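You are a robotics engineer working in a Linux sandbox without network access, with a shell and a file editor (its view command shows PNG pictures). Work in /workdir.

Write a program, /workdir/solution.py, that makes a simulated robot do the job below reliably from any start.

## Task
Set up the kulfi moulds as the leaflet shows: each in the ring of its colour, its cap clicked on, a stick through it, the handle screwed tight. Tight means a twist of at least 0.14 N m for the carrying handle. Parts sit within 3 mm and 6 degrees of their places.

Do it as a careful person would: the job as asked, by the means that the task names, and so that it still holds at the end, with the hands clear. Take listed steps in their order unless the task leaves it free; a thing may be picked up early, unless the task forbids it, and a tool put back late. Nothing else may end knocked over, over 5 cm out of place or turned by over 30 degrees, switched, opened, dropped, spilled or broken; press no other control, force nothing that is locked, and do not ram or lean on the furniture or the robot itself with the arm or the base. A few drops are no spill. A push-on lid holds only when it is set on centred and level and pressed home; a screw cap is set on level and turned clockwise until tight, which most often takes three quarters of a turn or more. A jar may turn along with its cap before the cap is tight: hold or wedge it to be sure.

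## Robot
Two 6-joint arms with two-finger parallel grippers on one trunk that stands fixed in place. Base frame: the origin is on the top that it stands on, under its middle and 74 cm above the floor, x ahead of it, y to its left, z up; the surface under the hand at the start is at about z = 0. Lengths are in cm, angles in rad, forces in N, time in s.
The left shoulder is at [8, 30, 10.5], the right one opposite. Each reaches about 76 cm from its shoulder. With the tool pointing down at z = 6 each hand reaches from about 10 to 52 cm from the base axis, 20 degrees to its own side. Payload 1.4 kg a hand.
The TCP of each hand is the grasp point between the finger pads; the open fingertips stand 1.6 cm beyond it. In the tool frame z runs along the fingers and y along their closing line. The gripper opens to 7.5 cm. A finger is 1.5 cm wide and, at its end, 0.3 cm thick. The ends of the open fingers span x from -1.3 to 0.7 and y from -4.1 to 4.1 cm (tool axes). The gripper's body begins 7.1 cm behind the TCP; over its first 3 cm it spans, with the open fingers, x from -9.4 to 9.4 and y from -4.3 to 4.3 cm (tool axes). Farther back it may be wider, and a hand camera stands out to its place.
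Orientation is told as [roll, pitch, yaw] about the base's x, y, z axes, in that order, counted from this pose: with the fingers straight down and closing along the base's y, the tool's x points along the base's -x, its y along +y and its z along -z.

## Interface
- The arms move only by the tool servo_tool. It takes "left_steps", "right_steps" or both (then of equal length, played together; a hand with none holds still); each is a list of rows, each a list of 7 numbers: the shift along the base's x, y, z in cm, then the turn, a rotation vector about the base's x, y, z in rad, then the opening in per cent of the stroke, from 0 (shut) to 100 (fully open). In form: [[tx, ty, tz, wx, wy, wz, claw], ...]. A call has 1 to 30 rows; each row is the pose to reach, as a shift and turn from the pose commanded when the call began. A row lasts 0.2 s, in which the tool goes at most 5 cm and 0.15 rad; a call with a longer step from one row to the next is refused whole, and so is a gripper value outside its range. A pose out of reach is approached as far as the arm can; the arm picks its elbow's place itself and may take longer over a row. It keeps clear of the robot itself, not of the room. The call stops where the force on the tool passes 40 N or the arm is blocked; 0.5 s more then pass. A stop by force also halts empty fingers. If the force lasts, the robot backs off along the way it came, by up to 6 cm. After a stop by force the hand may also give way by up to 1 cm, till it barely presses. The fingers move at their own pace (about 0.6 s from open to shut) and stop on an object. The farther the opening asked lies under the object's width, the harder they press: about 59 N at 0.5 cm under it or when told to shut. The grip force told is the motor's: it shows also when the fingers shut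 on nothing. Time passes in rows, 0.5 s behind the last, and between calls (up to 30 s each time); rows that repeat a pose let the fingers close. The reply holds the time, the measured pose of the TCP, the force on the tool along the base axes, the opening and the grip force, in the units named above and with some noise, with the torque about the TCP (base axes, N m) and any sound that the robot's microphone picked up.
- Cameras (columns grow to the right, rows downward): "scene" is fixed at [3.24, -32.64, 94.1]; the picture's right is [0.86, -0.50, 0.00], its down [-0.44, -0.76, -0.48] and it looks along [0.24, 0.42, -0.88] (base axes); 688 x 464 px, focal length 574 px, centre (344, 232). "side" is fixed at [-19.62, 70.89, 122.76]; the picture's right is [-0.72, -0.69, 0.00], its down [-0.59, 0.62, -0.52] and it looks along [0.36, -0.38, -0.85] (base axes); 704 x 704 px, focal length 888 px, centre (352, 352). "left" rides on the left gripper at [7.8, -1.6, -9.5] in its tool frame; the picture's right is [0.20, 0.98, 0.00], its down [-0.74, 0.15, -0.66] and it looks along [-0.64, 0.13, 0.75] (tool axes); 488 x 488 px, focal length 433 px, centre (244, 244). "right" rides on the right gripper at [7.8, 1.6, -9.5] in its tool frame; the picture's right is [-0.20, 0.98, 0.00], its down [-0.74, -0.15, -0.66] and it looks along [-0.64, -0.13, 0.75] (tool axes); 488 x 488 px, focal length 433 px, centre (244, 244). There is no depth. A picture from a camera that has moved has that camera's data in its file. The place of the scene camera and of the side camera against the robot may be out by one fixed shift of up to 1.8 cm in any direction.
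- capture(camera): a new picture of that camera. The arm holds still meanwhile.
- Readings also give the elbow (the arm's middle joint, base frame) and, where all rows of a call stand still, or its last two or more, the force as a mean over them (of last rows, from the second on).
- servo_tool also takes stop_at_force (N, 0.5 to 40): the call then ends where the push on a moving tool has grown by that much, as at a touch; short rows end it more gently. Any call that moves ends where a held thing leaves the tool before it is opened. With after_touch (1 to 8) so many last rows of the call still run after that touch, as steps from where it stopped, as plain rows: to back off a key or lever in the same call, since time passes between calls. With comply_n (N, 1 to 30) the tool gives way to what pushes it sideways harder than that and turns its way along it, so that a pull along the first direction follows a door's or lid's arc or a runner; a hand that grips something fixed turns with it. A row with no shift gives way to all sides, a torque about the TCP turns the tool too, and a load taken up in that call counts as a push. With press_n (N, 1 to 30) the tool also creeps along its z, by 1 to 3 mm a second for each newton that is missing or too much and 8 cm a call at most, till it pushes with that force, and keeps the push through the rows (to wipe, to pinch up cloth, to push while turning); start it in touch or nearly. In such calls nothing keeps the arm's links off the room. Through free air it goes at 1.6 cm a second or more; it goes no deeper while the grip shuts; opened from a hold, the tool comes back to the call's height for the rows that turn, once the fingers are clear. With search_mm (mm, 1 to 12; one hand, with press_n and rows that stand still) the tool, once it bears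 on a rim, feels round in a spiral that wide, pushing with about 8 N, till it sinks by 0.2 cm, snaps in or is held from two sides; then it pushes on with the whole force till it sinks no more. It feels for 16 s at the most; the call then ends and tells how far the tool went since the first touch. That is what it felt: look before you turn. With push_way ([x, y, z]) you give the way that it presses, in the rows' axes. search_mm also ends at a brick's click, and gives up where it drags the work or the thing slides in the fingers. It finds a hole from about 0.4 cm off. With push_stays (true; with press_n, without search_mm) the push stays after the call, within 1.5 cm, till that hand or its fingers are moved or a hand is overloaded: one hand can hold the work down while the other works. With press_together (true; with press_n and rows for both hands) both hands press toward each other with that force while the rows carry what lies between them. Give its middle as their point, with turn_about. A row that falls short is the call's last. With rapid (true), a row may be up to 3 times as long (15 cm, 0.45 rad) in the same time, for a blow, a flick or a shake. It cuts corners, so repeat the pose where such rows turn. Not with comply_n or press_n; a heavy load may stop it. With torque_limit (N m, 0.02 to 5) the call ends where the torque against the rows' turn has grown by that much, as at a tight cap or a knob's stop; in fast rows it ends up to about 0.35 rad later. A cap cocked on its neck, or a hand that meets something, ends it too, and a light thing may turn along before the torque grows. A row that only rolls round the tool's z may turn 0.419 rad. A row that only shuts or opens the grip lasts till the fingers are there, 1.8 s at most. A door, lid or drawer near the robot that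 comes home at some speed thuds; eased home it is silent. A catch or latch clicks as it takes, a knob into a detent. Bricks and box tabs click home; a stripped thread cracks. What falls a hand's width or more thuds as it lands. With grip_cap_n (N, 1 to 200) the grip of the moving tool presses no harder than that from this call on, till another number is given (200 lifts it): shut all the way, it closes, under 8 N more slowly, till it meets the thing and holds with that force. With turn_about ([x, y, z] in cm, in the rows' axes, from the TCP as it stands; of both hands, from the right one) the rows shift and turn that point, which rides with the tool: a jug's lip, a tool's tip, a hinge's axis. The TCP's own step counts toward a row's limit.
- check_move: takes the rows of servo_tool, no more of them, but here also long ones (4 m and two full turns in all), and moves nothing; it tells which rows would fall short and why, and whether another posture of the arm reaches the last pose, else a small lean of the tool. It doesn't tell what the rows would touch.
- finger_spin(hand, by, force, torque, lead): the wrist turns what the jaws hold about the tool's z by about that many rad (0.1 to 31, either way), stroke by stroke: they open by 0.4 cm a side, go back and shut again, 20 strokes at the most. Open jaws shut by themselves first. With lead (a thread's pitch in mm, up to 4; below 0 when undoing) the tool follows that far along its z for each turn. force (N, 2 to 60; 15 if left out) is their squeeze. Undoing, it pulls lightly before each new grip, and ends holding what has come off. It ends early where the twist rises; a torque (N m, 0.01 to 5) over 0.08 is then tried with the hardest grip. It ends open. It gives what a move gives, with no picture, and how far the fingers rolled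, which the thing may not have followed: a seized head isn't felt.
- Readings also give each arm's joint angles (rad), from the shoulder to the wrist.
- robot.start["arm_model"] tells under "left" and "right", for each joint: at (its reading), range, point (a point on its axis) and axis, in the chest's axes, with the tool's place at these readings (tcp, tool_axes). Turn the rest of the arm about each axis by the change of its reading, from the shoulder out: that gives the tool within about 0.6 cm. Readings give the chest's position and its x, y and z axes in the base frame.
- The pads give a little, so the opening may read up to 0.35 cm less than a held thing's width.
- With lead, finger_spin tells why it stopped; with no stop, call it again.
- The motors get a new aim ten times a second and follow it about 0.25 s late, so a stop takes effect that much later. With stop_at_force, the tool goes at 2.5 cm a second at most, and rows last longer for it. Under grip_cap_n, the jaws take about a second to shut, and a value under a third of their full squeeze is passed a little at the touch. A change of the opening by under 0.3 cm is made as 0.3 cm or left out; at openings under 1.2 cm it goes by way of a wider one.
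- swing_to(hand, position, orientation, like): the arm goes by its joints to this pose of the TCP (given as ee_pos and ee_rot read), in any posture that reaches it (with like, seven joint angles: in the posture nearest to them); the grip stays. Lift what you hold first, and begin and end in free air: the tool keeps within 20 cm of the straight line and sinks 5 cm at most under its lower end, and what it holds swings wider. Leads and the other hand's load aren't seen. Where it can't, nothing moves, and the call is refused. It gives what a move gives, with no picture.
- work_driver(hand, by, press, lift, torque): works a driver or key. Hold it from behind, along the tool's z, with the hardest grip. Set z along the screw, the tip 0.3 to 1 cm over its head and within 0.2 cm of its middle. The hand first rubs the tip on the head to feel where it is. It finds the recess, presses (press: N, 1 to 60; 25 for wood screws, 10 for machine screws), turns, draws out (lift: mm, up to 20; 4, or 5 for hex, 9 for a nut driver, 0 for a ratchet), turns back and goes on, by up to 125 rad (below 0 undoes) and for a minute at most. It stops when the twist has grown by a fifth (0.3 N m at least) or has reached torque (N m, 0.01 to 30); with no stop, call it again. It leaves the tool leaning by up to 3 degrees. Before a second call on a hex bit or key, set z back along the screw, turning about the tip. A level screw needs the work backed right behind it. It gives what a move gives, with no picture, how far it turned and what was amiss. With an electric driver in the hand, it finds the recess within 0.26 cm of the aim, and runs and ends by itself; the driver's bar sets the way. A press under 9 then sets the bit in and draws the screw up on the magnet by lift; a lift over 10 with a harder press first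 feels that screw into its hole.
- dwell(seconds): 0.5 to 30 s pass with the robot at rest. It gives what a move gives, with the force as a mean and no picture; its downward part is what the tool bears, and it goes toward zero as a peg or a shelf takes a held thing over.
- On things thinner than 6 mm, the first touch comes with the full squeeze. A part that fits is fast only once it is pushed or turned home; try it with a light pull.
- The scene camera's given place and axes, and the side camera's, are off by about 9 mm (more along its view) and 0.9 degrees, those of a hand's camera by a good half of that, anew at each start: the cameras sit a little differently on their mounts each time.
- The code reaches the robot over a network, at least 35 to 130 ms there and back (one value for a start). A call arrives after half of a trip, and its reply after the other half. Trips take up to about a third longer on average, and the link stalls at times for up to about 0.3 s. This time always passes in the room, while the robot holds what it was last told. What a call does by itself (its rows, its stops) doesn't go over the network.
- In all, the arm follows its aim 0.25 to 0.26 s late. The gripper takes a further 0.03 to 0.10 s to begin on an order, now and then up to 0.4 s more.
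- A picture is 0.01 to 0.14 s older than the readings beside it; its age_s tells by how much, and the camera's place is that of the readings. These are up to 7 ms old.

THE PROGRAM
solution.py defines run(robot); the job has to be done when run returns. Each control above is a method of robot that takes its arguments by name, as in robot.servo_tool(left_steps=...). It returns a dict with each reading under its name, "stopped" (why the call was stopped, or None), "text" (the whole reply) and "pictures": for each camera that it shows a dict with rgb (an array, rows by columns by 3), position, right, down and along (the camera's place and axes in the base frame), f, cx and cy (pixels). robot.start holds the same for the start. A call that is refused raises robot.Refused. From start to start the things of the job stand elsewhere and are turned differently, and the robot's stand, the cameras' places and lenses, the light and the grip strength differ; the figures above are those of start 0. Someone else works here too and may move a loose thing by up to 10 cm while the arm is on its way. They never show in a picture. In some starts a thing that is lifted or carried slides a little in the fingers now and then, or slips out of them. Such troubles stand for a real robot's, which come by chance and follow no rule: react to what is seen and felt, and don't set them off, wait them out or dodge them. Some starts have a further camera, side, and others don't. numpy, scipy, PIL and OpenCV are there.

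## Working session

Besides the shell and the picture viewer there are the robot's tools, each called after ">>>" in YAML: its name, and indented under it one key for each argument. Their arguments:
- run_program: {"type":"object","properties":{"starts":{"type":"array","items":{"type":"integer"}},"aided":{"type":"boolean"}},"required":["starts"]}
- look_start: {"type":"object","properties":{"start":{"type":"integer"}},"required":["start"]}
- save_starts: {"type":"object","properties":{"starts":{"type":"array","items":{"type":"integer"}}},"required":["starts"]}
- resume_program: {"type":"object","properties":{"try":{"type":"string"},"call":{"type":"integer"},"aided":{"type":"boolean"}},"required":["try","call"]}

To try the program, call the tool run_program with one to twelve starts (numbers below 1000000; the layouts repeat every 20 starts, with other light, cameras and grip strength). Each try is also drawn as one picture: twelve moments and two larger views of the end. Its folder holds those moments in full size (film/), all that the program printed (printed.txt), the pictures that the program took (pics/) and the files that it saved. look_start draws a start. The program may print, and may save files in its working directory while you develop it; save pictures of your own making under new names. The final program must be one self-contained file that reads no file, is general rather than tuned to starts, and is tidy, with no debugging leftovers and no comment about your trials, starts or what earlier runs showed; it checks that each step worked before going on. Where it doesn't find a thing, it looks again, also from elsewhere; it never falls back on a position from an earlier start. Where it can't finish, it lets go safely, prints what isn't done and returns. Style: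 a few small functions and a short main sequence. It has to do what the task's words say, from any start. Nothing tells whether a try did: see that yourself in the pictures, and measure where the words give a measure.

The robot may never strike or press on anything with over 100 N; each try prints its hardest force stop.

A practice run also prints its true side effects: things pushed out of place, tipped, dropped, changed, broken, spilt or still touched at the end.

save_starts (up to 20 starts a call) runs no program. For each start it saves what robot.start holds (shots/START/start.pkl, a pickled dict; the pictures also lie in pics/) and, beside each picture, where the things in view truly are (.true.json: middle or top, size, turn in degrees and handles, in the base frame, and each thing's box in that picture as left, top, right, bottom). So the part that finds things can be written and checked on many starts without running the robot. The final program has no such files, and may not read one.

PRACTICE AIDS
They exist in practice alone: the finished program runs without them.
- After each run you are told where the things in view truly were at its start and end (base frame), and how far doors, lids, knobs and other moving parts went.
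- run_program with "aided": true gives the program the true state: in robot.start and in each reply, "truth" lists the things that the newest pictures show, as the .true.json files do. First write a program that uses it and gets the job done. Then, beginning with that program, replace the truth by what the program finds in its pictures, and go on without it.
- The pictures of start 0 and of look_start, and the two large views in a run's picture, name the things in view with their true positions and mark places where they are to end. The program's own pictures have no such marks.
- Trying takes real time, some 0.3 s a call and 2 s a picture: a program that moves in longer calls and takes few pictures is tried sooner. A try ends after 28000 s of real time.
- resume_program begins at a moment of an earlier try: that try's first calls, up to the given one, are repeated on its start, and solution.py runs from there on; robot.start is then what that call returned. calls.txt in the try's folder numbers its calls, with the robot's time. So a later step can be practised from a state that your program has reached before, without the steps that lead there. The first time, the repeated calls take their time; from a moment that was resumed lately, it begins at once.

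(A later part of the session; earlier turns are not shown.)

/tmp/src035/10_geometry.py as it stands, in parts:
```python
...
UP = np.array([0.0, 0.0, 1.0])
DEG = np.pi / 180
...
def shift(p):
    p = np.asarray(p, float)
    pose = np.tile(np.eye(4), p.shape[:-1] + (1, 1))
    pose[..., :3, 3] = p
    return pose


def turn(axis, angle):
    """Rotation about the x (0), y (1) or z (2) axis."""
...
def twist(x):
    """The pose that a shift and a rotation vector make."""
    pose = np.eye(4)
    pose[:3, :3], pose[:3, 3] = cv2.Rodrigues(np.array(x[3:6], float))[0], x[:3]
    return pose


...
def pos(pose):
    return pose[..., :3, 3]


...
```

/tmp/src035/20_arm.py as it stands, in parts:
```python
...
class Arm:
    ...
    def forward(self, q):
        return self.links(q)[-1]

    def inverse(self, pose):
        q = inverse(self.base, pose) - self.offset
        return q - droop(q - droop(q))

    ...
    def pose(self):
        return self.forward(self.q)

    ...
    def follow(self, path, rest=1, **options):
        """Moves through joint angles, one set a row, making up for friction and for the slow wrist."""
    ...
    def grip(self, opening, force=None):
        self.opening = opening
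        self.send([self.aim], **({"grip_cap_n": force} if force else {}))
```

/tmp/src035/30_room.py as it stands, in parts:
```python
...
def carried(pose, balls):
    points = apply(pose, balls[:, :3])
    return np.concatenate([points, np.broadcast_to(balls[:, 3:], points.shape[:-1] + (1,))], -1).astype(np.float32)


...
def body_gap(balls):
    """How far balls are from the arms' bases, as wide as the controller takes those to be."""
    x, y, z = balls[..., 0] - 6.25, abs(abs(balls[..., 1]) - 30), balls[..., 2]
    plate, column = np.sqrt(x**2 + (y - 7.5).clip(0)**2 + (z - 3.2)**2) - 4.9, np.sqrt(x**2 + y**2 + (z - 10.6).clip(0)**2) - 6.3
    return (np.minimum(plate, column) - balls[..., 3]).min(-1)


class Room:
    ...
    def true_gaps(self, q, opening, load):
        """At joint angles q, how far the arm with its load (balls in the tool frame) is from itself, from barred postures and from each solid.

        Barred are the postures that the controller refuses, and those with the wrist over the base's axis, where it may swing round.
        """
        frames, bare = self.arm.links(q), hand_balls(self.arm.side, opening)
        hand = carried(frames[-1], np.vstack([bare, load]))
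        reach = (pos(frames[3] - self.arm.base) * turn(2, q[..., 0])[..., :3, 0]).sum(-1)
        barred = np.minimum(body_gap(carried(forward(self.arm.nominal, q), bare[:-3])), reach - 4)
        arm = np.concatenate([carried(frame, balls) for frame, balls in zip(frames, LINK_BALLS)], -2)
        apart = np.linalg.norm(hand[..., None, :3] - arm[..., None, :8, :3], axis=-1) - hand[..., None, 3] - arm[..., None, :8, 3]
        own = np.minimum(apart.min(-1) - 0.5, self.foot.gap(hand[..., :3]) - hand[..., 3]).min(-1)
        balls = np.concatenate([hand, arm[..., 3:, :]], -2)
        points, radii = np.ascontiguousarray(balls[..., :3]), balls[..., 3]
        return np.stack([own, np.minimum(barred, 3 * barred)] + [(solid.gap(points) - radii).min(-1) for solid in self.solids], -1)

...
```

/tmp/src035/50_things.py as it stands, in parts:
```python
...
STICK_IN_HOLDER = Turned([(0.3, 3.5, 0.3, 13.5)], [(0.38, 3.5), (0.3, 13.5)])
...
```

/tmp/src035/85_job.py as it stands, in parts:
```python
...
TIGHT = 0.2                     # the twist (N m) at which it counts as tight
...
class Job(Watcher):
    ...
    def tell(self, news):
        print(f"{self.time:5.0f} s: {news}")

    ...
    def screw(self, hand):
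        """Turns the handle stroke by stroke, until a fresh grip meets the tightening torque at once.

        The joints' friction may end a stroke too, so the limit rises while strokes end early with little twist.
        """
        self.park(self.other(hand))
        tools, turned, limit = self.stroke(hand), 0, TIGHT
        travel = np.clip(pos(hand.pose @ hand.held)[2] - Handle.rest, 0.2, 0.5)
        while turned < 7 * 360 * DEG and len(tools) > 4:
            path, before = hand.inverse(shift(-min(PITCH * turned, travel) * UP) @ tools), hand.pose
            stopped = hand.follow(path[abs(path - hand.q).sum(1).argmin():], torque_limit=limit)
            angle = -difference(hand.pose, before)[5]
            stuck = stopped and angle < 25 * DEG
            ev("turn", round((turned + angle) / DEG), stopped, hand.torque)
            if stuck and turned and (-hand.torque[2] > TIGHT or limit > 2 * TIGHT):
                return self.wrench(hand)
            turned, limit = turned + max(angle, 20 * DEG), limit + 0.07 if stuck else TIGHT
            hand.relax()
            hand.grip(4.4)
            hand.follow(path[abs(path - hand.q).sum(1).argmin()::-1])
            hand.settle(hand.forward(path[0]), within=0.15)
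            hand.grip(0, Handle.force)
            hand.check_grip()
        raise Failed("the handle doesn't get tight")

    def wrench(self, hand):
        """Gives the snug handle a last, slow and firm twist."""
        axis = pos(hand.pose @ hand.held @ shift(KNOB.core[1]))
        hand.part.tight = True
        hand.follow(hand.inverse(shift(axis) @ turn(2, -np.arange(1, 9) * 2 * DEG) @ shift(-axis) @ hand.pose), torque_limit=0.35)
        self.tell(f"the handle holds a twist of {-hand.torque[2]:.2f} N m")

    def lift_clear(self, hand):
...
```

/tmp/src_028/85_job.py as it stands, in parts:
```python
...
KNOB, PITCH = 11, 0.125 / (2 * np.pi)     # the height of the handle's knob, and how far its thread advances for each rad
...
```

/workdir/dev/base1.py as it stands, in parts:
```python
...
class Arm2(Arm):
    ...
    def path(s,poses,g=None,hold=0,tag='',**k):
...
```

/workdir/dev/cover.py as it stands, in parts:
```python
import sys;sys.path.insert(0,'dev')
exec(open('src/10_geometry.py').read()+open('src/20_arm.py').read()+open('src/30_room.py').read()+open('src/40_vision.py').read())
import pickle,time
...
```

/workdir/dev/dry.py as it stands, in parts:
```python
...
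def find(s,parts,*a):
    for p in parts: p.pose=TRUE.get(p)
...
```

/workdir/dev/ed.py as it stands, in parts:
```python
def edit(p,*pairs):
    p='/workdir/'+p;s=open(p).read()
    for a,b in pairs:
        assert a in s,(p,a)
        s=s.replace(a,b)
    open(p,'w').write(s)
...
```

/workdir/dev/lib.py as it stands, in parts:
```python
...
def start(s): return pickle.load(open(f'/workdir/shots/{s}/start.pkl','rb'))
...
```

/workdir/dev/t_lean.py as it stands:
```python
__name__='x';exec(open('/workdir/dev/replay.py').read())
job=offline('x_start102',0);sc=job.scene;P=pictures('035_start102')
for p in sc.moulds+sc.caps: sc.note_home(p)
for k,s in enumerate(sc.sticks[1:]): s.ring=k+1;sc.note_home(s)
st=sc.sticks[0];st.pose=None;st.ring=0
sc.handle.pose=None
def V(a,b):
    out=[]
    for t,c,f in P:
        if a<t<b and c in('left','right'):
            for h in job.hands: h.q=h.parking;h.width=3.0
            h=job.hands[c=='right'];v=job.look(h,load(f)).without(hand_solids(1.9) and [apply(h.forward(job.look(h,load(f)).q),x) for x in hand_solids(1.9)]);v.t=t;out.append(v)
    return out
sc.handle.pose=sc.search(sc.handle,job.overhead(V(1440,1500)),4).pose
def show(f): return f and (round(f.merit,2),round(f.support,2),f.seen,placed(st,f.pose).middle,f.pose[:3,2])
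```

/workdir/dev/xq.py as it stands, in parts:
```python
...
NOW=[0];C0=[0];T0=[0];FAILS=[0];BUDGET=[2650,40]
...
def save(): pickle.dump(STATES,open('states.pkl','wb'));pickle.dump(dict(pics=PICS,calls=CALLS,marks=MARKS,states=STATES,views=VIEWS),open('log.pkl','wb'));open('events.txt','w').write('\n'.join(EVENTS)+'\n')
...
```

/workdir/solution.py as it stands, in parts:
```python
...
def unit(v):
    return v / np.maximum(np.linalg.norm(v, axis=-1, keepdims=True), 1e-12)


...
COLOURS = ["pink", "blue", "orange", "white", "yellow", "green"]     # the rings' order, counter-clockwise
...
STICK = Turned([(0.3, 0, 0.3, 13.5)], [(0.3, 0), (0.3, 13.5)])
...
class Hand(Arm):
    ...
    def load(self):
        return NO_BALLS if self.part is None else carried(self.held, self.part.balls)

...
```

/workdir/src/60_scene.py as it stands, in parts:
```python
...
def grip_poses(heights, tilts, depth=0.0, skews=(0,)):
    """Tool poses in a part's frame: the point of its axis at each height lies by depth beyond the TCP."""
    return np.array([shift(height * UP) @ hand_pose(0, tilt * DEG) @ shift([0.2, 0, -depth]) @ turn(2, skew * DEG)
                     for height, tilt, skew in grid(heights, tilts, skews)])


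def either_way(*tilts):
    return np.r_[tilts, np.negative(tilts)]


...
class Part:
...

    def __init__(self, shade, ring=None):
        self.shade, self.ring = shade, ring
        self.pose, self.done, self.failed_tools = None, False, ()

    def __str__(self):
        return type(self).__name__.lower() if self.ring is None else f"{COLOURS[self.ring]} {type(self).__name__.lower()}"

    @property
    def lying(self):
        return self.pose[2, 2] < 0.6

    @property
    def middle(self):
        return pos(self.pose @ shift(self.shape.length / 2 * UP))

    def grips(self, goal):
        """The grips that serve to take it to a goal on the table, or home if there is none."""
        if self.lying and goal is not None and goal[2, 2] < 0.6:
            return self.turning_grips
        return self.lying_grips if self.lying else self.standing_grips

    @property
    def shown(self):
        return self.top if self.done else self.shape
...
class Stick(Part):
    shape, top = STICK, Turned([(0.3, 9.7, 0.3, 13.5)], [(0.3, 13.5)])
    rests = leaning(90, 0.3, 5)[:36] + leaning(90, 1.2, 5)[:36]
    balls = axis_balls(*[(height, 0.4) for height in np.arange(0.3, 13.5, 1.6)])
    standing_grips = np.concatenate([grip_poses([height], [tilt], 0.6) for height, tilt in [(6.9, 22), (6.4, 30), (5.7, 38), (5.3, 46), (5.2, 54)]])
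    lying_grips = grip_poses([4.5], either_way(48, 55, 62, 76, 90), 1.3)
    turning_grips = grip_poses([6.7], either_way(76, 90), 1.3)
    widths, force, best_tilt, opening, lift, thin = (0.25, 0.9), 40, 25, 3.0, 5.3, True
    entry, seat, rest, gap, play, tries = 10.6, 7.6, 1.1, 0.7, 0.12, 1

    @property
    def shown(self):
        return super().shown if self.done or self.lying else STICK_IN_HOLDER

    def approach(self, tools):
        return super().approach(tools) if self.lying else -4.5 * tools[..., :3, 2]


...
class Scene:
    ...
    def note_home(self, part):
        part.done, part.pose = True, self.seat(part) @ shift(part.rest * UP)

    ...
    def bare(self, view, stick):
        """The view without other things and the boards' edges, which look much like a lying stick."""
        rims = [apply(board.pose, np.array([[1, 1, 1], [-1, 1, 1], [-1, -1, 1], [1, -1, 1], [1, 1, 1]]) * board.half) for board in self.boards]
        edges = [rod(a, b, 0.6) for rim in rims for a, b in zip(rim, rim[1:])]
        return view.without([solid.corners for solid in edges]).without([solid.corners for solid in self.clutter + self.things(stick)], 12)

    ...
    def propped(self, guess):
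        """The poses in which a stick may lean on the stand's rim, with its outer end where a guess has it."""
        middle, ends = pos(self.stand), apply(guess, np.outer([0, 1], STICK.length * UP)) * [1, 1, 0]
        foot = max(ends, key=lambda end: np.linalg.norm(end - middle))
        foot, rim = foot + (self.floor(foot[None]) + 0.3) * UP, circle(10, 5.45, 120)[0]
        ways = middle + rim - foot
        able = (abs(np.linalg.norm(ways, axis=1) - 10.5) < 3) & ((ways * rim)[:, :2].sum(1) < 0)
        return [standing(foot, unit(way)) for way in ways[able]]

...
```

```bash
cd /workdir; cat > /tmp/e3.py <<'EOF'
import sys; sys.path.insert(0,'/workdir/dev')
from ed import edit
edit('src/30_room.py',
('''        barred = np.minimum(body_gap(carried(forward(self.arm.nominal, q), bare[:-3])), reach - 4)
''','''        gripper, camera = np.split(carried(forward(self.arm.nominal, q), bare), [-3], -2)
        barred = np.min([body_gap(gripper), body_gap(camera) + 1.5, reach - 4], 0)
'''))
edit('src/60_scene.py',
('''    turning_grips = grip_poses([6.7], either_way(76, 90), 1.3)
''','''    turning_grips = grip_poses([6.7], either_way(76, 90), 1.3)
'''),
('''    @property
    def shown(self):
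        return super().shown if self.done or self.lying else STICK_IN_HOLDER
''','''    def grips(self, goal):
        """A stick that leans on something leaves room under it for a deeper grip."""
        return super().grips(goal) @ shift(0.7 * (self.lying and abs(self.pose[2, 2]) > 0.27) * UP)

    @property
    def shown(self):
        return super().shown if self.done or self.lying else STICK_IN_HOLDER
'''))
edit('src/85_job.py',
('''            if stuck and turned and (-hand.torque[2] > TIGHT or limit > 2 * TIGHT):
                return self.wrench(hand)
            turned, limit = turned + max(angle, 20 * DEG), limit + 0.07 if stuck else TIGHT
''','''            if stuck and turned and (-hand.torque[2] > TIGHT or limit > 2 * TIGHT) and self.wrench(hand):
                hand.part.tight = True
                return self.tell("the handle is tight")
            turned, limit = turned + max(angle, 20 * DEG), min(limit, 2 * TIGHT) + 0.07 if stuck else TIGHT
'''),
('''        """Gives the snug handle a last, slow and firm twist."""
        axis = pos(hand.pose @ hand.held @ shift(KNOB.core[1]))
        hand.part.tight = True
        hand.follow(hand.inverse(shift(axis) @ turn(2, -np.arange(1, 9) * 2 * DEG) @ shift(-axis) @ hand.pose), torque_limit=0.35)
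        self.tell(f"the handle holds a twist of {-hand.torque[2]:.2f} N m")
''','''        """Gives the snug handle a last, slow and firm twist. Tells whether it withstands that."""
        axis = pos(hand.pose @ hand.held @ shift(KNOB.core[1]))
        stopped = hand.follow(hand.inverse(shift(axis) @ turn(2, -np.arange(1, 9) * 2 * DEG) @ shift(-axis) @ hand.pose), torque_limit=0.35)
        self.tell("the last twist met its limit" if stopped else f"the last twist came to {-hand.torque[2]:.2f} N m")
        return stopped or -hand.torque[2] > TIGHT
'''))
EOF
python3 /tmp/e3.py; cat dev/xq.py; cat dev/w2.py dev/w3.py; grep -n -E "^ *[0-9]+ +14[0-4][0-9]\." runs/035_start102/calls.txt | cut -c1-170 | head -50; nproc
```

```text
# ---------------------------------------------------------------- development harness
import pickle,time,os,traceback,io,sys,types
np.set_printoptions(precision=2,suppress=True,linewidth=200)
PICS=[];CALLS=[];MARKS=[];VIEWS={};TRUTH={};EVENTS=[]
def ev(*a):
    t=' '.join(str(x) for x in a);EVENTS.append(f"c{len(CALLS)+C0[0]} p{len(PICS)-1} t{NOW[0]:.0f} {t}")
NOW=[0];C0=[0];T0=[0];FAILS=[0];BUDGET=[2650,40]
class Proxy:
    def __init__(s,r): s._r=r;s.start=r.start;s.Refused=r.Refused;s.last=r.start;s.truth(r.start)
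    def truth(s,o):
        for t in o.get('truth') or []:
            if 'stick' not in t['name']: TRUTH[t['name']]=dict(t,at=len(PICS))
        if o.get('truth'): TRUTH['sticks']=[t for t in o['truth'] if 'stick' in t['name']]
    def __getattr__(s,n):
        if n.startswith('__'): raise AttributeError(n)
        def f(**k):
            if NOW[0]-T0[0]>BUDGET[0] or FAILS[0]>BUDGET[1]: raise KeyboardInterrupt('dev budget')
            o=getattr(s._r,n)(**k);CALLS.append((n,k,{a:b for a,b in o.items() if a!='pictures'}));NOW[0]=o.get('time_s',NOW[0])
            if n=='capture':
                p=o['pictures'][k['camera']];p['n']=len(PICS);s.truth(o)
                PICS.append(dict(cam=k['camera'],pic={a:b for a,b in p.items() if a!='rgb'},read={a:b for a,b in s.last.items() if a not in('pictures','truth','text','arm_model')},truth=o.get('truth'),call=len(CALLS)+C0[0]))
            else:
                s.last=o
                extra=[l for l in o['text'].split('\n') if l and not l.startswith(('left_','right_','chest','time_s','left joints','right joints'))]
                if extra or o['stopped']: ev('##',o['stopped'],extra)
            return o
        return f
def keepview(v):
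    n=v.picture.get('n')
    return None if n is None else dict(n=n,pose=v.pose.copy(),grey=v.grey,free=np.packbits(v.free>.5))
_fit=Fit.__init__
def _logfit(s,shape,guess,views,*a,**k):
    _fit(s,shape,guess,views,*a,**k)
    if len(views)==1 and views[0].image.shape[2]==3 and 'n' in views[0].picture:
        v=views[0];name=[n for n,x in globals().items() if x is shape]
        MARKS.append(dict(view=keepview(v),shape=name[0] if name else '?',guess=guess,pose=s.pose,support=s.support,seen=s.seen,uv=v.pixels(apply(s.pose,shape.outline(pos(inv(s.pose)@v.pose))[0])).astype(np.float32)))
Fit.__init__=_logfit
def dumpstate(job):
    sc=job.scene;so=lambda L:[(x.pose,x.half,x.radius,x.least) for x in L]
    return dict(stand=sc.stand,boards=so(sc.boards),leaflet=so(sc.leaflet),holder=so(sc.holder),clutter=so(sc.clutter),spots=sc.spots,parts=[dict(vars(p)) for p in sc.parts],corr=dict(job.corrections),
        hands=[dict(base=h.base,offset=h.offset,q=h.q,aim=h.aim,opening=h.opening,width=h.width,held=h.held,part=None if h.part is None else sc.parts.index(h.part),mount=h.camera.mount,told=h.camera.told,grey=h.camera.grey,lookouts=h.lookouts if not STATES else None) for h in job.hands],time=NOW[0],call=len(CALLS)+C0[0],npic=len(PICS))
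STATES=[]
def checkpoint(job): STATES.append(dumpstate(job))
def save(): pickle.dump(STATES,open('states.pkl','wb'));pickle.dump(dict(pics=PICS,calls=CALLS,marks=MARKS,states=STATES,views=VIEWS),open('log.pkl','wb'));open('events.txt','w').write('\n'.join(EVENTS)+'\n')
def truename(p): return p.shade+{'Mould':' kulfi mould','Cap':' mould cap'}.get(type(p).__name__,'?')
def err(p):
    t=TRUTH.get(truename(p))
    if p.pose is None: return 'NONE'
    return '' if not t else f"e{(p.middle-t['centre']).round(2)} {np.arccos(min(1,p.pose[2,2]))/DEG:.0f}/{t['tilt']:.0f}"
def run(robot):
    robot=Proxy(robot);T0[0]=robot.start['time_s'];t0=time.process_time()
    try: work(robot)
    except BaseException: ev(traceback.format_exc());print(traceback.format_exc()[-(500 if 'dev budget' not in traceback.format_exc() else 30):])
    finally: ev('cpu',round(time.process_time()-t0),'MB',__import__('resource').getrusage(0).ru_maxrss//1024);save()
_map=Scene.map_fixtures
def _m(s,o): VIEWS['survey']=[keepview(v) for v in o.views];_map(s,o)
Scene.map_fixtures=_m
_search=Scene.search
def _s(s,p,o,*a):
    f=_search(s,p,o,*a);ev('search',p,len(o.views),f and round(f.merit,2),f and err(placed(p,f.pose)));return f
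Scene.search=_s
_cal=HandCamera.calibrate
def _c(s,*a):
    r=_cal(s,*a);ev('cal',s.arm.side,pos(r[0]),r[1].round(1),TRUTH.get('kulfi stand',{}).get('centre'));return r
HandCamera.calibrate=_c
def shapename(shape):
    for n,x in list(globals().items()):
        if x is shape: return n
        if isinstance(x,type) and getattr(x,'top',None) is shape: return n+'.top'
    return '?'
def mark(kind,shape,shade,guess,v,slack,f):
    MARKS.append(dict(kind=kind,view=keepview(v),shape=shapename(shape),shade=shade,guess=guess,slack=slack,pose=f.pose,support=f.support,seen=f.seen,merit=getattr(f,'filled',0),uv=v.pixels(apply(f.pose,shape.outline(pos(inv(f.pose)@v.pose))[0])).astype(np.float32)))
    ev(kind,shapename(shape),shade,f'f{getattr(f,"filled",0):.2f} s{f.support:.2f} n{f.seen}',f.x[:3],(f.x[3:6]/DEG).round(1))
Fit.__init__=_fit
_lc=look_closely
def look_closely(shape,shade,guess,views,slack):
    f=_lc(shape,shade,guess,views,slack)
    for view in views: mark('fit',shape,shade,guess,view,slack,f)
    return f
_fs=Scene.fit_stand
def _f(s,view,guess,*a):
    f=_fs(s,view,guess,*a);seated=[p for p in s.moulds+s.caps+s.sticks if p.done]
    shape=Group([RING]*6+[PLATE]+[p.top for p in seated],[*RING_PLACES,(0,0,0)]+[RING_PLACES[p.ring]+p.rest*UP for p in seated])
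    mark('fit',shape,'stand',guess,view,a,f);return f
Scene.fit_stand=_f
def wrap(cls,name,after=None):
    f=getattr(cls,name)
    def g(s,*a,**k):
        r=f(s,*a,**k);ev('.'+name,*(after(s,r,*a) if after else ()));return r
    setattr(cls,name,g)
def tiltof(P): return round(np.arccos(min(1,abs(P[2,2])))/DEG)
wrap(Job,'take',lambda s,r,m,*a:(m.part,m.hand.side,'cost',round(m.cost,1),'tilt',tiltof(m.hand.pose),'w',m.hand.width,'held',pos(inv(m.hand.held))))
wrap(Job,'spot',lambda s,r,h,p,*a:(p,err(p)))
wrap(Job,'find_seat',lambda s,r,h,*a:(h.q,'tilt',tiltof(h.pose)))
wrap(Job,'let_go')
wrap(Job,'watch',lambda s,r,h,p,*a:(pos(s.other(h).pose@s.other(h).camera.mount)-p,))
wrap(Job,'straighten',lambda s,r,m:(m.part,))
wrap(Arm,'settle',lambda s,r,g,p=(0,0,0):(difference(g@shift(p),s.pose@shift(p))*[1,1,1,57,57,57],s.force))
def findstate(robot):
    import glob
    best=(9,);qs=[Arm(robot,side).q for side in('left','right')]
    for f in sorted(glob.glob('/workdir/runs/*/states.pkl'))[::-1][:40]:
        S=pickle.load(open(f,'rb'))
        for st in S:
            e=abs(st['time']-robot.start['time_s'])*.05+max(abs(q-d['q']).max() for q,d in zip(qs,st['hands']))
            if e<best[0]-1e-6: best=(e,S,st,f)
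    ev('state',best[0],best[3],best[2]['time'],robot.start['time_s'])
    if best[0]>.15: raise RuntimeError('no state')
    return best[1:3]
def restore(robot):
    S,st=findstate(robot);C0[0]=st['call'];NOW[0]=st['time']
    job=Job.__new__(Job);job.robot=robot;sc=job.scene=Scene();job.corrections=st['corr'];job.missed=[];job.setbacks=Counter()
    sc.stand,sc.spots=st['stand'],st['spots']
    if 'fixtures' in st: st['leaflet'],st['holder']=st['fixtures'][:2],st['fixtures'][2:]
    for n in('boards','leaflet','holder','clutter'): setattr(sc,n,[Solid(*x) for x in st[n]])
    for p,d in zip(sc.parts,st['parts']): vars(p).update(d)
    job.hands=[]
    for side,d,d0 in zip(('left','right'),st['hands'],S[0]['hands']):
        h=Hand.__new__(Hand);Arm.__init__(h,robot,side);c=h.camera=HandCamera.__new__(HandCamera);c.arm=h;c.mount,c.told,c.grey=d['mount'],d['told'],d['grey']
        h.base,h.offset,h.aim,h.opening,h.held,h.lookouts=d['base'],d['offset'],d['aim'],d['opening'],d['held'],d0['lookouts']
        h.part=None if d['part'] is None else sc.parts[d['part']];h.parking=PARKINGS[0]*[-1,1,1,1,1,1];job.hands.append(h)
    y=pos(S[0]['stand'])[1]+ELBOW_ROOM;job.wall=Solid(shift([30,y+10,0]),(200,10,200));job.hands[0].parking=PARKINGS[int(y<72)]
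    return job
def report(job):
    st=TRUTH.get('kulfi stand');out=[]
    print(len(PICS),'pics',len(CALLS),'calls',round(NOW[0]),'s; not done:',[str(p) for p in job.scene.parts if not p.done])

_nm=next_move
def next_move(job,parts):
    t=time.process_time();move=_nm(job,parts);move and ev('MOVE',len(STATES)-1,'call',STATES[-1]['call'],move.part,move.hand.side,round(move.cost,1),move.goal is not None and pos(move.goal),round(time.process_time()-t,1));return move
_fi=Failed.__init__
def _fail(s,*a): FAILS[0]+=1;ev('FAILED',*a);_fi(s,*a)
Failed.__init__=_fail
def work(robot):
    if robot.start['time_s']>1: job=restore(robot)
    else: job=Job(robot)
    sc=job.scene
    try:
        if sc.spots is None: job.get_ready()
        if not any(p.done for p in sc.caps):
            if not any(p.done for p in sc.moulds): job.lay_out([cap for cap in sc.caps if hemmed_in(job,cap)])
            job.install(sc.moulds);job.lay_out([sc.handle])
        if not any(p.done for p in sc.sticks): job.install(sc.caps)
        job.install(sc.sticks);job.install([sc.handle])
    except Failed as e: print('Stopped:',e)
    finally: checkpoint(job);job.finish();print(len(PICS),'pics',len(CALLS),'calls')
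830:830 1400.4 s servo_tool
831:831 1400.5 s capture
832:832 1402.3 s servo_tool
833:833 1402.3 s capture
834:834 1404.2 s servo_tool
835:835 1405.3 s servo_tool
836:836 1406.5 s servo_tool
837:837 1407.6 s servo_tool
838:838 1408.6 s servo_tool
839:839 1410.7 s servo_tool
840:840 1413.1 s servo_tool
841:841 1417.2 s servo_tool
842:842 1418.0 s servo_tool
843:843 1418.9 s servo_tool
844:844 1420.7 s servo_tool
845:845 1426.2 s servo_tool
846:846 1431.6 s servo_tool
847:847 1431.7 s capture
848:848 1433.6 s servo_tool
849:849 1433.7 s capture
850:850 1435.7 s servo_tool
851:851 1435.7 s capture
852:852 1438.3 s servo_tool
853:853 1438.4 s capture
854:854 1440.7 s servo_tool
855:855 1440.7 s capture
856:856 1444.2 s servo_tool
857:857 1444.3 s capture
858:858 1448.3 s servo_tool
859:859 1448.3 s capture
2
```

```bash
cd /workdir; cat dev/l2.py | head -20; cat dev/dry.py | head -60; ls runs | grep -E "^03[3-7]"
```

```text
exec(open('/workdir/dev/lib.py').read())
import os
def L(r): return pickle.load(open(f'/workdir/runs/{r}/log.pkl','rb'))
def getview(r,kv,lg=None):
    lg=lg or L(r);p=lg['pics'][kv['n']]
    pic=dict(p['pic']);pic['rgb']=np.array(Image.open(picfile(r,lg,kv['n'])).convert('RGB'))
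    v=View(pic,kv['pose'],kv['grey']);v.free=np.unpackbits(kv['free'])[:v.free.size].reshape(v.free.shape).copy();v.cam=p['cam'];v.n=kv['n'];return v
def picfile(r,lg,n):
    f=[x for x in sorted(glob.glob(f'/workdir/runs/{r}/pics/*.png'),key=lambda x:int(x.split('/')[-1].split('_')[0])) if not x.split('/')[-1].startswith('000_')]
    return f[n if lg['pics'][0]['call']<10 else n-len(lg['pics'])]
def fakejob(st,lg0=None):
    pass
import sys;A=sys.argv[1:];sys.argv=['x']
exec(open('/workdir/dev/off.py').read())
import types,traceback
LOG=[];ROWS=[0];TURN=[0];JOB=[None];RNG=np.random.default_rng(1);HITS=Counter()
def follow(s,path,rest=1,**o):
    path=np.clip(path,LOWER+.02-[0,0,.1,0,0,0],UPPER-.02);job=JOB[0];before=s.pose
    ROWS[0]+=len(path)+rest+3.5
    oth=job.other(s);g=Room(s,arm_solids(oth,oth.q)).true_gaps(path,max(s.width,1),NO_BALLS)
    if g[:,3:7].min()<3.7: HITS['other']+=1;LOG.append(f'near other {g[:,3:7].min():.1f}')
    if g[:,1].min()<-1: HITS['body']+=1;LOG.append(f'barred {g[:,1].min()/3:.1f} '+'/'.join(f.name for f in traceback.extract_stack()[-4:-1]))
    s.q=s.aim=path[-1]
    if 'torque_limit' in o:
        TURN[0]-=difference(s.pose,before)[5];s.torque=np.zeros(3)
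        if TURN[0]>1450*DEG:
            s.torque=np.array([0,0,-.3]);s.q=s.aim=path[0];return True
    return False
Arm.follow=follow
def grip(s,opening,force=None):
    ROWS[0]+=8;s.opening=opening;s.width=opening if opening else {Mould:4.2,Cap:5,Stick:.5,Handle:3}[type(JOB[0].cur)]
Arm.grip=grip
def press(s,*a,**k): s.snapped=True;ROWS[0]+=8
Arm.press=press;Arm.relax=lambda s:None
Job.look=lambda s,h,p=None:types.SimpleNamespace(pose=h.pose@h.camera.mount)
def spot(s,h,p,slack): s.cur=p
Job.spot=spot
def sight_load(s,h,*v):
    if not getattr(h,'slipped',1):
        h.slipped=1;c=pos(inv(h.held))*UP;h.held=turn(1,RNG.normal()*SLIP*DEG*(.3 if h.part.thin or isinstance(h.part,Cap) else 1))@h.held
    return True
Job.sight_load=sight_load
_take=Job.take
def take(s,m,l): _take(s,m,l);m.hand.slipped=0
Job.take=take
Job.sight_seat=lambda s,v,p,sl,note=True:s.scene.seat(p)
Job.side_view=lambda s,h,seat:s.look(s.other(h))
Job.stand_views=lambda s:[s.travel(h,h.lookouts[np.argmax(h.sight_from_above(pos(s.scene.stand)[None]+9*UP)[0][:,0]*RNG.uniform(.5,1,len(h.lookouts)))]) for h in s.hands]
Job.sight_home=lambda s,p,v:True
Job.find_holder=lambda s:None
TRUE={}
def find(s,parts,*a):
    for p in parts: p.pose=TRUE.get(p)
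Job.find=find
_sd=Job.set_down
def sd(s,h,*a): p=h.part;_sd(s,h,*a);TRUE[p]=p.pose
Job.set_down=sd
Job.seat_handle=lambda s,h,seat:(s.enter(h,seat,.6),s.sight_handle(h,seat))
_fi=Failed.__init__
def _fail(s,*a): LOG.append('F:'+str(a[0])+('<'+'/'.join(f.name for f in traceback.extract_stack()[-5:-2])+'>' if 'no way to' not in a[0] else ''));_fi(s,*a)
Failed.__init__=_fail
_nm=next_move
def next_move(job,parts):
    m=_nm(job,parts)
    if m: MOVES.append(m)
    if m and (m.cost>9 or VERB): LOG.append(f"{m.part}/{m.hand.side[0]}{m.cost:.0f}{'>' if m.goal is not None else ''}")
    return m
def print_(*a): 
    if not str(a[0]).startswith('The k'): LOG.append(' '.join(map(str,a)))
def shake(job,seed):
    rng=np.random.default_rng(seed);sc=job.scene
    T=shift([rng.uniform(-2.5,2.5),rng.uniform(-7,7),0])
033_start54
033_start59
033_start62
033_start63
034_start80
034_start81
034_start82
034_start84
034_start85
034_start87
034_start88
034_start89
034_start93
034_start95
034_start97
034_start98
035_start100
035_start102
035_start103
035_start104
035_start105
035_start106
035_start107
035_start108
035_start109
035_start111
035_start112
037_start100
```

```bash
cd /workdir; cat > /tmp/e4.py <<'EOF'
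import sys; sys.path.insert(0,'/workdir/dev')
from ed import edit
edit('src/60_scene.py',
('''        able = (abs(np.linalg.norm(ways, axis=1) - 10.5) < 3) & ((ways * rim)[:, :2].sum(1) < 0)
''','''        able = (np.linalg.norm(ways, axis=1) < STICK.length) & (unit(ways)[:, 2] < 0.55) & ((ways * rim)[:, :2].sum(1) < 0)
'''))
EOF
python3 /tmp/e4.py; cat > dev/w4.py <<'EOF'

def findstate(robot):
    S=pickle.load(open('/workdir/runs/x_start102/states.pkl','rb'));return S,S[0]
_restore=restore
def restore(robot):
    job=_restore(robot);sc=job.scene;NOW[0]=robot.start['time_s']
    for h in job.hands: h.aim=h.q;h.opening=min(h.width,7.5)
    job.corrections={n:np.eye(4) for n in ('scene',)}
    for p in sc.moulds+sc.caps: sc.note_home(p)
    for s,r in zip(sc.sticks[1:],[k for k,c in enumerate(COLOURS) if c!='pink']): s.ring=r;sc.note_home(s)
    sc.sticks[0].pose=None;sc.sticks[0].ring=COLOURS.index('pink')
    sc.handle.pose=None
    job.find([sc.handle],[]) if 0 else None
    sc.handle.pose=np.load('/tmp/h102.npy')
    return job
EOF
cat > /tmp/t3.py <<'EOF'
exec(open('/workdir/dev/t_lean.py').read())
np.save('/tmp/h102.npy',sc.handle.pose);print(sc.handle.middle,COLOURS)
EOF
python3 /tmp/t3.py; cp /tmp/h102.npy dev/h102.npy; sed -i "s#/tmp/h102.npy#/workdir/dev/h102.npy#" dev/w4.py; ./mk.sh dev/w2.py dev/w3.py dev/w4.py; python3 -c "import ast;ast.parse(open('solution.py').read())"
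(for r in 034_start80 034_start81 034_start82 034_start84 034_start85 034_start87 034_start88 034_start89 034_start93 034_start95 034_start97 034_start98; do python3 dev/dry.py $r; done > /tmp/dry_new.txt 2>&1 &)
```

```text
[27.88 41.62  1.55] ['pink', 'blue', 'orange', 'white', 'yellow', 'green']
```

>>> resume_program:
  try: "035_start102"
  call: 846

```text
start 102: the program ran to its end; ended at 2563 s after 520 calls; force stops 0; side effects: none; picture: runs/038_start102/film.png
truly, at the start (base frame, cm): kulfi stand middle [33.0, 11.0, 3.3], turned -90.0 degrees; yellow kulfi mould middle [28.8, 30.5, 5.3], turned 90.0 degrees; bamboo stick middle [42.1, -8.7, 7.7], turned 92.0 degrees; green kulfi mould middle [32.7, 50.9, 1.7], turned 0.0 degrees; bamboo stick middle [42.3, -13.7, 7.7], turned 92.0 degrees; pink kulfi mould middle [44.3, 44.3, 5.3], turned 40.0 degrees; bamboo stick middle [42.4, -18.7, 7.7], turned 92.0 degrees; blue kulfi mould middle [21.3, 27.0, 5.3], turned -16.0 degrees; bamboo stick middle [46.1, -8.6, 7.7], turned 92.0 degrees; orange kulfi mould middle [37.5, 37.4, 5.3], turned 4.0 degrees; bamboo stick middle [46.3, -13.6, 7.7], turned 92.0 degrees; white kulfi mould middle [20.6, 34.9, 5.3], turned 158.0 degrees; bamboo stick middle [46.4, -18.6, 7.7], turned 92.0 degrees; yellow mould cap middle [11.6, -15.9, 1.0], turned 173.0 degrees; green mould cap middle [39.3, -25.5, 1.7], turned 97.0 degrees; pink mould cap middle [23.3, -17.0, 1.9], turned 161.0 degrees
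truly, at the end (base frame, cm): kulfi stand middle [33.0, 11.0, 3.3], turned -90.0 degrees; yellow kulfi mould middle [33.0, 4.0, 5.1], turned 87.0 degrees; bamboo stick middle [26.8, 14.5, 7.9], turned 94.0 degrees; green kulfi mould middle [39.1, 7.6, 5.1], turned -139.0 degrees; bamboo stick middle [33.2, 18.2, 7.8], turned 89.0 degrees; pink kulfi mould middle [39.0, 14.4, 5.1], turned 39.0 degrees; bamboo stick middle [39.1, 7.6, 7.9], turned 99.0 degrees; blue kulfi mould middle [33.1, 18.1, 5.1], turned -25.0 degrees; bamboo stick middle [39.0, 14.4, 7.9], turned 5.0 degrees; orange kulfi mould middle [26.9, 14.5, 5.1], turned 3.0 degrees; bamboo stick middle [33.0, 4.0, 7.9], turned 92.0 degrees; white kulfi mould middle [26.9, 7.5, 5.1], turned 48.0 degrees; bamboo stick middle [26.9, 7.5, 7.9], turned 86.0 degrees; yellow mould cap middle [33.0, 4.0, 9.7], turned -89.0 degrees; green mould cap middle [39.1, 7.6, 9.7], turned 54.0 degrees; pink mould cap middle [39.0, 14.4, 9.7], turned 158.0 degrees
 1565 s: the pink stick doesn't go in
 1601 s: the left arm was stopped: out of reach
 1675 s: the pink stick doesn't go in
 1716 s: the left hand hasn't got the pink stick
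 1716 s: mishap: the left hand hasn't got the pink stick
 1816 s: mishap: the pink stick can't be taken as planned
 1821 s: mishap: no way to take the pink stick home
 1946 s: the place for the pink stick is out of sight
 1988 s: the pink cap is set upright
 2043 s: the pink stick doesn't go in
 2118 s: the pink stick is in its place
 2174 s: the blue cap is set upright
 2299 s: the handle is in its place
 2523 s: the last twist met its limit
 2523 s: the handle is tight
The kulfi set is put together.
119 pics 520 calls
```

```bash
cd /workdir; cat /tmp/dry_new.txt | cut -c1-330; grep -v -E " fit |\.settle" runs/038_start102/events.txt | cut -c1-210 | head -130
```

```text
034_start80 0 [33. 21.] OK 22 mv 1131 s cpu 47 {'other': 3}     0 s: the orange mould is in its place;     0 s: the yellow mould is in its place;     0 s: the pink mould is in its place;     0 s: the white mould is in its place;     0 s: the blue mould is in its place;     0 s: the green mould is in its place; near other 3.6; ne
034_start81 0 [ 33. -19.] OK 21 mv 1056 s cpu 36 {'other': 3}     0 s: the yellow mould is in its place;     0 s: the orange mould is in its place; near other 3.7;     0 s: the green mould is in its place;     0 s: the white mould is in its place;     0 s: the pink mould is in its place;     0 s: the blue mould is in its place; 
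034_start82 0 [33. 11.] OK 22 mv 1103 s cpu 37 {'other': 4}     0 s: the orange mould is in its place;     0 s: the yellow mould is in its place;     0 s: the pink mould is in its place;     0 s: the white mould is in its place;     0 s: the blue mould is in its place;     0 s: the green mould is in its place; near other 3.4; ne
034_start84 0 [38. 20.] OK 22 mv 1088 s cpu 38 {}     0 s: the yellow mould is in its place;     0 s: the pink mould is in its place;     0 s: the white mould is in its place;     0 s: the blue mould is in its place;     0 s: the orange mould is in its place;     0 s: the green mould is in its place;     0 s: the white cap is in
034_start85 0 [33. 11.] OK 24 mv 1185 s cpu 51 {}     0 s: the green mould is in its place;     0 s: the pink mould is in its place;     0 s: the yellow mould is in its place;     0 s: the blue mould is in its place;     0 s: the white mould is in its place;     0 s: the orange mould is in its place;     0 s: the white cap is in
034_start87 0 [30. 16.] OK 23 mv 1155 s cpu 42 {}     0 s: the white mould is in its place;     0 s: the blue mould is in its place;     0 s: the pink mould is in its place;     0 s: the yellow mould is in its place;     0 s: the green mould is in its place;     0 s: the orange mould is in its place;     0 s: the orange cap is i
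034_start88 0 [33. 21.] OK 21 mv 1078 s cpu 39 {}     0 s: the white mould is in its place;     0 s: the yellow mould is in its place;     0 s: the pink mould is in its place;     0 s: the blue mould is in its place;     0 s: the green mould is in its place;     0 s: the orange mould is in its place;     0 s: the orange cap is i
034_start89 0 [28. 21.] OK 21 mv 1076 s cpu 39 {}     0 s: the pink mould is in its place;     0 s: the white mould is in its place;     0 s: the blue mould is in its place;     0 s: the green mould is in its place;     0 s: the orange mould is in its place;     0 s: the yellow mould is in its place;     0 s: the yellow cap is i
034_start93 0 [28. 21.] OK 20 mv 1044 s cpu 35 {}     0 s: the yellow mould is in its place;     0 s: the pink mould is in its place;     0 s: the blue mould is in its place;     0 s: the white mould is in its place;     0 s: the green mould is in its place;     0 s: the orange mould is in its place;     0 s: the orange cap is i
034_start95 0 [28. 16.] OK 21 mv 1076 s cpu 40 {}     0 s: the pink mould is in its place;     0 s: the yellow mould is in its place;     0 s: the blue mould is in its place;     0 s: the white mould is in its place;     0 s: the orange mould is in its place;     0 s: the green mould is in its place;     0 s: the orange cap is i
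034_start97 0 [35. 15.] OK 23 mv 1139 s cpu 43 {}     0 s: the pink mould is in its place;     0 s: the blue mould is in its place;     0 s: the white mould is in its place;     0 s: the orange mould is in its place;     0 s: the yellow mould is in its place;     0 s: the green mould is in its place;     0 s: the pink cap is in 
034_start98 0 [27. 26.] OK 21 mv 1088 s cpu 36 {'body': 1}     0 s: the yellow mould is in its place;     0 s: the blue mould is in its place;     0 s: the orange mould is in its place;     0 s: the green mould is in its place;     0 s: the white mould is in its place;     0 s: the pink mould is in its place;     0 s: the orange
c34 p14 t1504 search pink stick 10 0.52 
c34 p14 t1504 MOVE 0 call 0 pink stick left 8.1 False 0.0
c36 p15 t1512 .spot pink stick 
c38 p16 t1514 .spot pink stick 
c44 p16 t1522 .take pink stick left cost 8.1 tilt 5 w 0.46 held [0.47 0.   5.08]
c46 p17 t1528 .find_seat [ 0.06  0.35  1.72  1.25 -1.09 -1.4 ] tilt 61
c49 p17 t1539 .watch [-23.49  -2.08  12.04]
c56 p19 t1544 miss [0.22 0.88] 2.49 [3.93 0.83]
c65 p21 t1553 miss [0.04 0.16] 0.55 [ 0.96 -0.33]
c71 p23 t1558 miss [-0.06 -0.08] 0.55 [-0.91 -0.1 ]
c75 p23 t1564 ready [-0.35  0.02 10.98] [-1.2  0.4  0. ]
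c75 p23 t1564 enter [-0.37  0.02 10.98] [-1.2  0.4  0. ]
c76 p23 t1565 FAILED the pink stick doesn't go in
c86 p27 t1588 inspect pink cap 0.84 0.99 [ 0.03  0.01 -0.04]
c89 p27 t1601 ## None ['left hand out of reach, approached as far as the arm can: row 15 (row 15: joint 4 at its end (1 is at the shoulder); short by 0.8 cm and 0.035 rad)']
c89 p27 t1601 FAILED the left arm was stopped: out of reach
c96 p29 t1620 inspect pink cap 0.82 0.99 [ 0.02  0.   -0.02]
c100 p30 t1639 .find_seat [ 0.05  0.35  1.8   1.07 -1.19 -1.48] tilt 67
c103 p30 t1649 .watch [-22.96  -6.55  11.69]
c113 p32 t1658 miss [ 0.01 -0.1 ] 1.77 [-0.96  0.13]
c123 p34 t1667 miss [-0.02 -0.08] 0.3 [-0.65 -0.5 ]
c128 p34 t1674 ready [-0.31 -0.13 10.96] [-0.5 -1.  -0.5]
c128 p34 t1674 enter [-0.33 -0.12 10.96] [-0.5 -1.  -0.5]
c129 p34 t1675 FAILED the pink stick doesn't go in
c137 p37 t1696 inspect pink cap 0.83 0.99 [ 0.03  0.01 -0.03]
c140 p37 t1716 FAILED the left hand hasn't got the pink stick
c140 p37 t1716 FAILED the left hand hasn't got the pink stick
c140 p37 t1716 FAILED the left hand hasn't got the pink stick
c142 p37 t1718 ## None ['heard: thud']
c142 p37 t1718 FAILED a straight move leaves the arm's reach
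c142 p37 t1718 .let_go
c177 p52 t1809 search pink stick 10 0.53 
c177 p52 t1809 MOVE 1 call 143 pink stick left 20.6 False 0.0
c179 p53 t1816 .spot pink stick 
c179 p53 t1816 FAILED the pink stick can't be taken as planned
c180 p53 t1821 FAILED no way to take the pink stick home
c209 p67 t1883 search pink stick 10 0.53 
c209 p67 t1883 MOVE 3 call 180 pink stick left 20.0 False 0.0
c212 p68 t1896 .spot pink stick 
c214 p69 t1897 .spot pink stick 
c224 p69 t1911 .take pink stick left cost 20.0 tilt 18 w 0.49 held [-1.59  0.    4.95]
c226 p70 t1916 .find_seat [-0.4  -0.23  1.9   0.76 -0.12  0.12] tilt 42
c229 p70 t1927 .watch [-18.65 -24.18   8.38]
c236 p72 t1931 miss [-0.72  0.8 ] 0.53 [2.78 7.52]
c246 p74 t1946 FAILED the place for the pink stick is out of sight
c254 p77 t1964 inspect pink cap 0.82 0.99 [ 1.33 -1.32 -0.26]
c256 p78 t1972 .spot pink cap 
c258 p79 t1973 .spot pink cap 
c263 p79 t1979 .take pink cap right cost 19.9 tilt 43 w 5.02 held [-0.76  0.    1.43]
c270 p80 t1988 .straighten pink cap
c273 p80 t1991 .let_go
c277 p81 t2008 .find_seat [-0.39 -0.64  2.18  0.75 -0.14  0.12] tilt 51
c280 p81 t2020 .watch [-14.1  -24.79  13.81]
c287 p83 t2024 miss [-0.94  0.17] 0.54 [-0.89 -2.98]
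c293 p85 t2030 miss [-0.11 -0.14] 0.77 [1.95 0.07]
c296 p87 t2033 miss [-0.02  0.02] 0.8 [1.58 0.12]
c301 p87 t2040 ready [ 0.14  0.22 10.67] [-2.2  0.  -2. ]
c302 p87 t2041 enter [ 0.5   0.12 10.42] [-2.8  0.8  1.3]
c303 p87 t2043 FAILED the pink stick doesn't go in
c311 p90 t2060 inspect pink cap 0.82 0.99 [-0.05 -0.08 -0.04]
c315 p91 t2077 .find_seat [-0.32 -0.15  1.67  1.16 -0.21  0.35] tilt 30
c318 p91 t2090 .watch [-20.38 -22.54   8.67]
c325 p93 t2095 miss [-0.21  0.08] 1.75 [-1.64 -1.66]
c333 p95 t2103 miss [-0.07  0.21] 0.78 [ 0.39 -0.24]
c339 p97 t2108 miss [ 0.04 -0.02] 1.17 [-0.3   0.16]
c341 p97 t2113 ready [ 0.05 -0.01 10.71] [-2.2 -0.4 -0.8]
c343 p97 t2115 dipped [0.03 0.11 9.75] [ 0.5 -0.7 -0.9]
c344 p97 t2117 enter [0.16 0.01 8.91] [2.3 0.1 0.7]
c345 p97 t2118 stick [-0.05  0.14  7.24] [0.1 0.8 2.5]
c348 p97 t2122 .let_go
c353 p99 t2136 inspect pink cap 0.69 0.98 [-0.06 -0.13 -0.03]
c353 p99 t2136 inspect blue cap 0.72 0.82 [-1.62 -0.42 -0.14]
c353 p99 t2136 inspect orange cap 0.7 0.98 [-0.01 -0.04  0.05]
c353 p99 t2136 inspect white cap 0.72 0.97 [ 0.02 -0.07  0.01]
c353 p99 t2136 inspect yellow cap 0.7 0.98 [-0.02 -0.11  0.07]
c353 p99 t2136 inspect green cap 0.71 0.98 [-0.02 -0.    0.02]
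c353 p99 t2136 inspect pink stick 0.8 0.93 [ 0.09  0.08 -0.18]
c353 p99 t2136 inspect blue stick 0.79 0.72 [-0.24 -0.27 -0.08]
c353 p99 t2136 inspect orange stick 0.79 0.98 [ 0.07  0.08 -0.06]
c353 p99 t2136 inspect white stick 0.77 0.99 [-0.09  0.25 -0.22]
c353 p99 t2136 inspect yellow stick 0.78 0.96 [ 0.03  0.21 -0.18]
c353 p99 t2136 inspect green stick 0.81 0.98 [-0.15  0.03 -0.25]
c353 p99 t2136 MOVE 4 call 348 blue cap left 2.2 False 0.1
c357 p100 t2159 .spot blue cap 
c359 p101 t2161 .spot blue cap 
c366 p101 t2170 .take blue cap left cost 2.2 tilt 24 w 5.02 held [-0.37  0.    1.67]
c370 p102 t2174 .straighten blue cap
c373 p102 t2178 .let_go
c380 p104 t2199 inspect pink cap 0.68 0.98 [-0.07 -0.12 -0.07]
c380 p104 t2199 inspect blue cap 0.77 0.98 [ 0.13 -0.01 -0.08]
c380 p104 t2199 inspect orange cap 0.71 0.98 [-0.06 -0.08  0.01]
c380 p104 t2199 inspect white cap 0.7 0.97 [ 0.   -0.13 -0.04]
c380 p104 t2199 inspect yellow cap 0.71 0.98 [-0.05 -0.11  0.05]
c380 p104 t2199 inspect green cap 0.71 0.98 [-0.06 -0.03  0.04]
c380 p104 t2199 inspect pink stick 0.78 0.89 [ 0.05  0.03 -0.12]
c380 p104 t2199 inspect blue stick 0.76 0.78 [-0.07 -0.02 -0.46]
c380 p104 t2199 inspect orange stick 0.81 0.98 [0.14 0.01 0.23]
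c380 p104 t2199 inspect white stick 0.78 0.98 [-0.03  0.27 -0.3 ]
c380 p104 t2199 inspect yellow stick 0.79 0.96 [0.16 0.09 0.14]
c380 p104 t2199 inspect green stick 0.81 0.98 [-0.12  0.02 -0.28]
c380 p104 t2199 MOVE 6 call 380 handle left 4.3 False 0.0
c385 p105 t2224 .spot handle 
c387 p106 t2226 .spot handle 
c390 p106 t2231 .take handle left cost 4.3 tilt 19 w 3.04 held [-0.57  0.   11.12]
c392 p107 t2237 .find_seat [-0.64 -0.16  1.67  1.25  0.01 -0.09] tilt 24
c395 p107 t2249 .watch [-15.26 -26.28  22.28]
c398 p108 t2256 .watch [ 12.58 -21.99   8.01]
c399 p109 t2256 miss [-0.82  0.37] 1.97 [0.41 0.21]
c405 p110 t2268 .watch [-15.05 -18.84  28.74]
c406 p111 t2268 miss [-0.08 -0.26] 0.26 [-1.27  0.3 ]
c413 p112 t2282 .watch [ 12.52 -22.11   7.58]
c414 p113 t2282 miss [-0.04  0.04] 0.87 [-1.52  0.54]
c419 p113 t2289 ready [-0.09  0.01  6.69] [-0.4 -0.7 -1.9]
c420 p113 t2290 dipped [-0.1  -0.21  5.99] [-3.3  0.6 -2.4]
c420 p113 t2290 enter [-0.1  -0.21  5.99] [-3.3  0.6 -2.4]
c422 p113 t2293 handle [-0.19 -0.09  5.84] [-1.   0.1  5. ]
c424 p114 t2299 .watch [-15.15 -18.96  28.69]
c425 p115 t2299 handle seen [ 0.1  -0.26  6.09] [-0.01  0.03  1.  ]
c428 p115 t2314 ## stopped in row 13 (left hand): the torque grew by the amount asked; the commanded pose is now the measured one ['stopped in row 13 (left hand): the torque grew by the amount asked; the comman
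c428 p115 t2314 turn 49 True [ 0.13 -0.12 -0.06]
c434 p115 t2332 turn 180 False [-0.11 -0.07  0.02]
c442 p115 t2351 turn 310 False [0.04 0.19 0.05]
c447 p115 t2367 turn 441 False [ 0.    0.12 -0.01]
c455 p115 t2385 turn 571 False [0.08 0.16 0.04]
c461 p115 t2406 turn 701 False [-0.14  0.03  0.01]
c467 p115 t2423 turn 832 False [0.07 0.11 0.01]
c473 p115 t2441 turn 962 False [-0.03  0.04 -0.01]
c480 p115 t2462 turn 1092 False [-0.01  0.05  0.05]
c486 p115 t2478 turn 1222 False [0.09 0.19 0.06]
c493 p115 t2497 turn 1353 False [ 0.06  0.12 -0.01]
```

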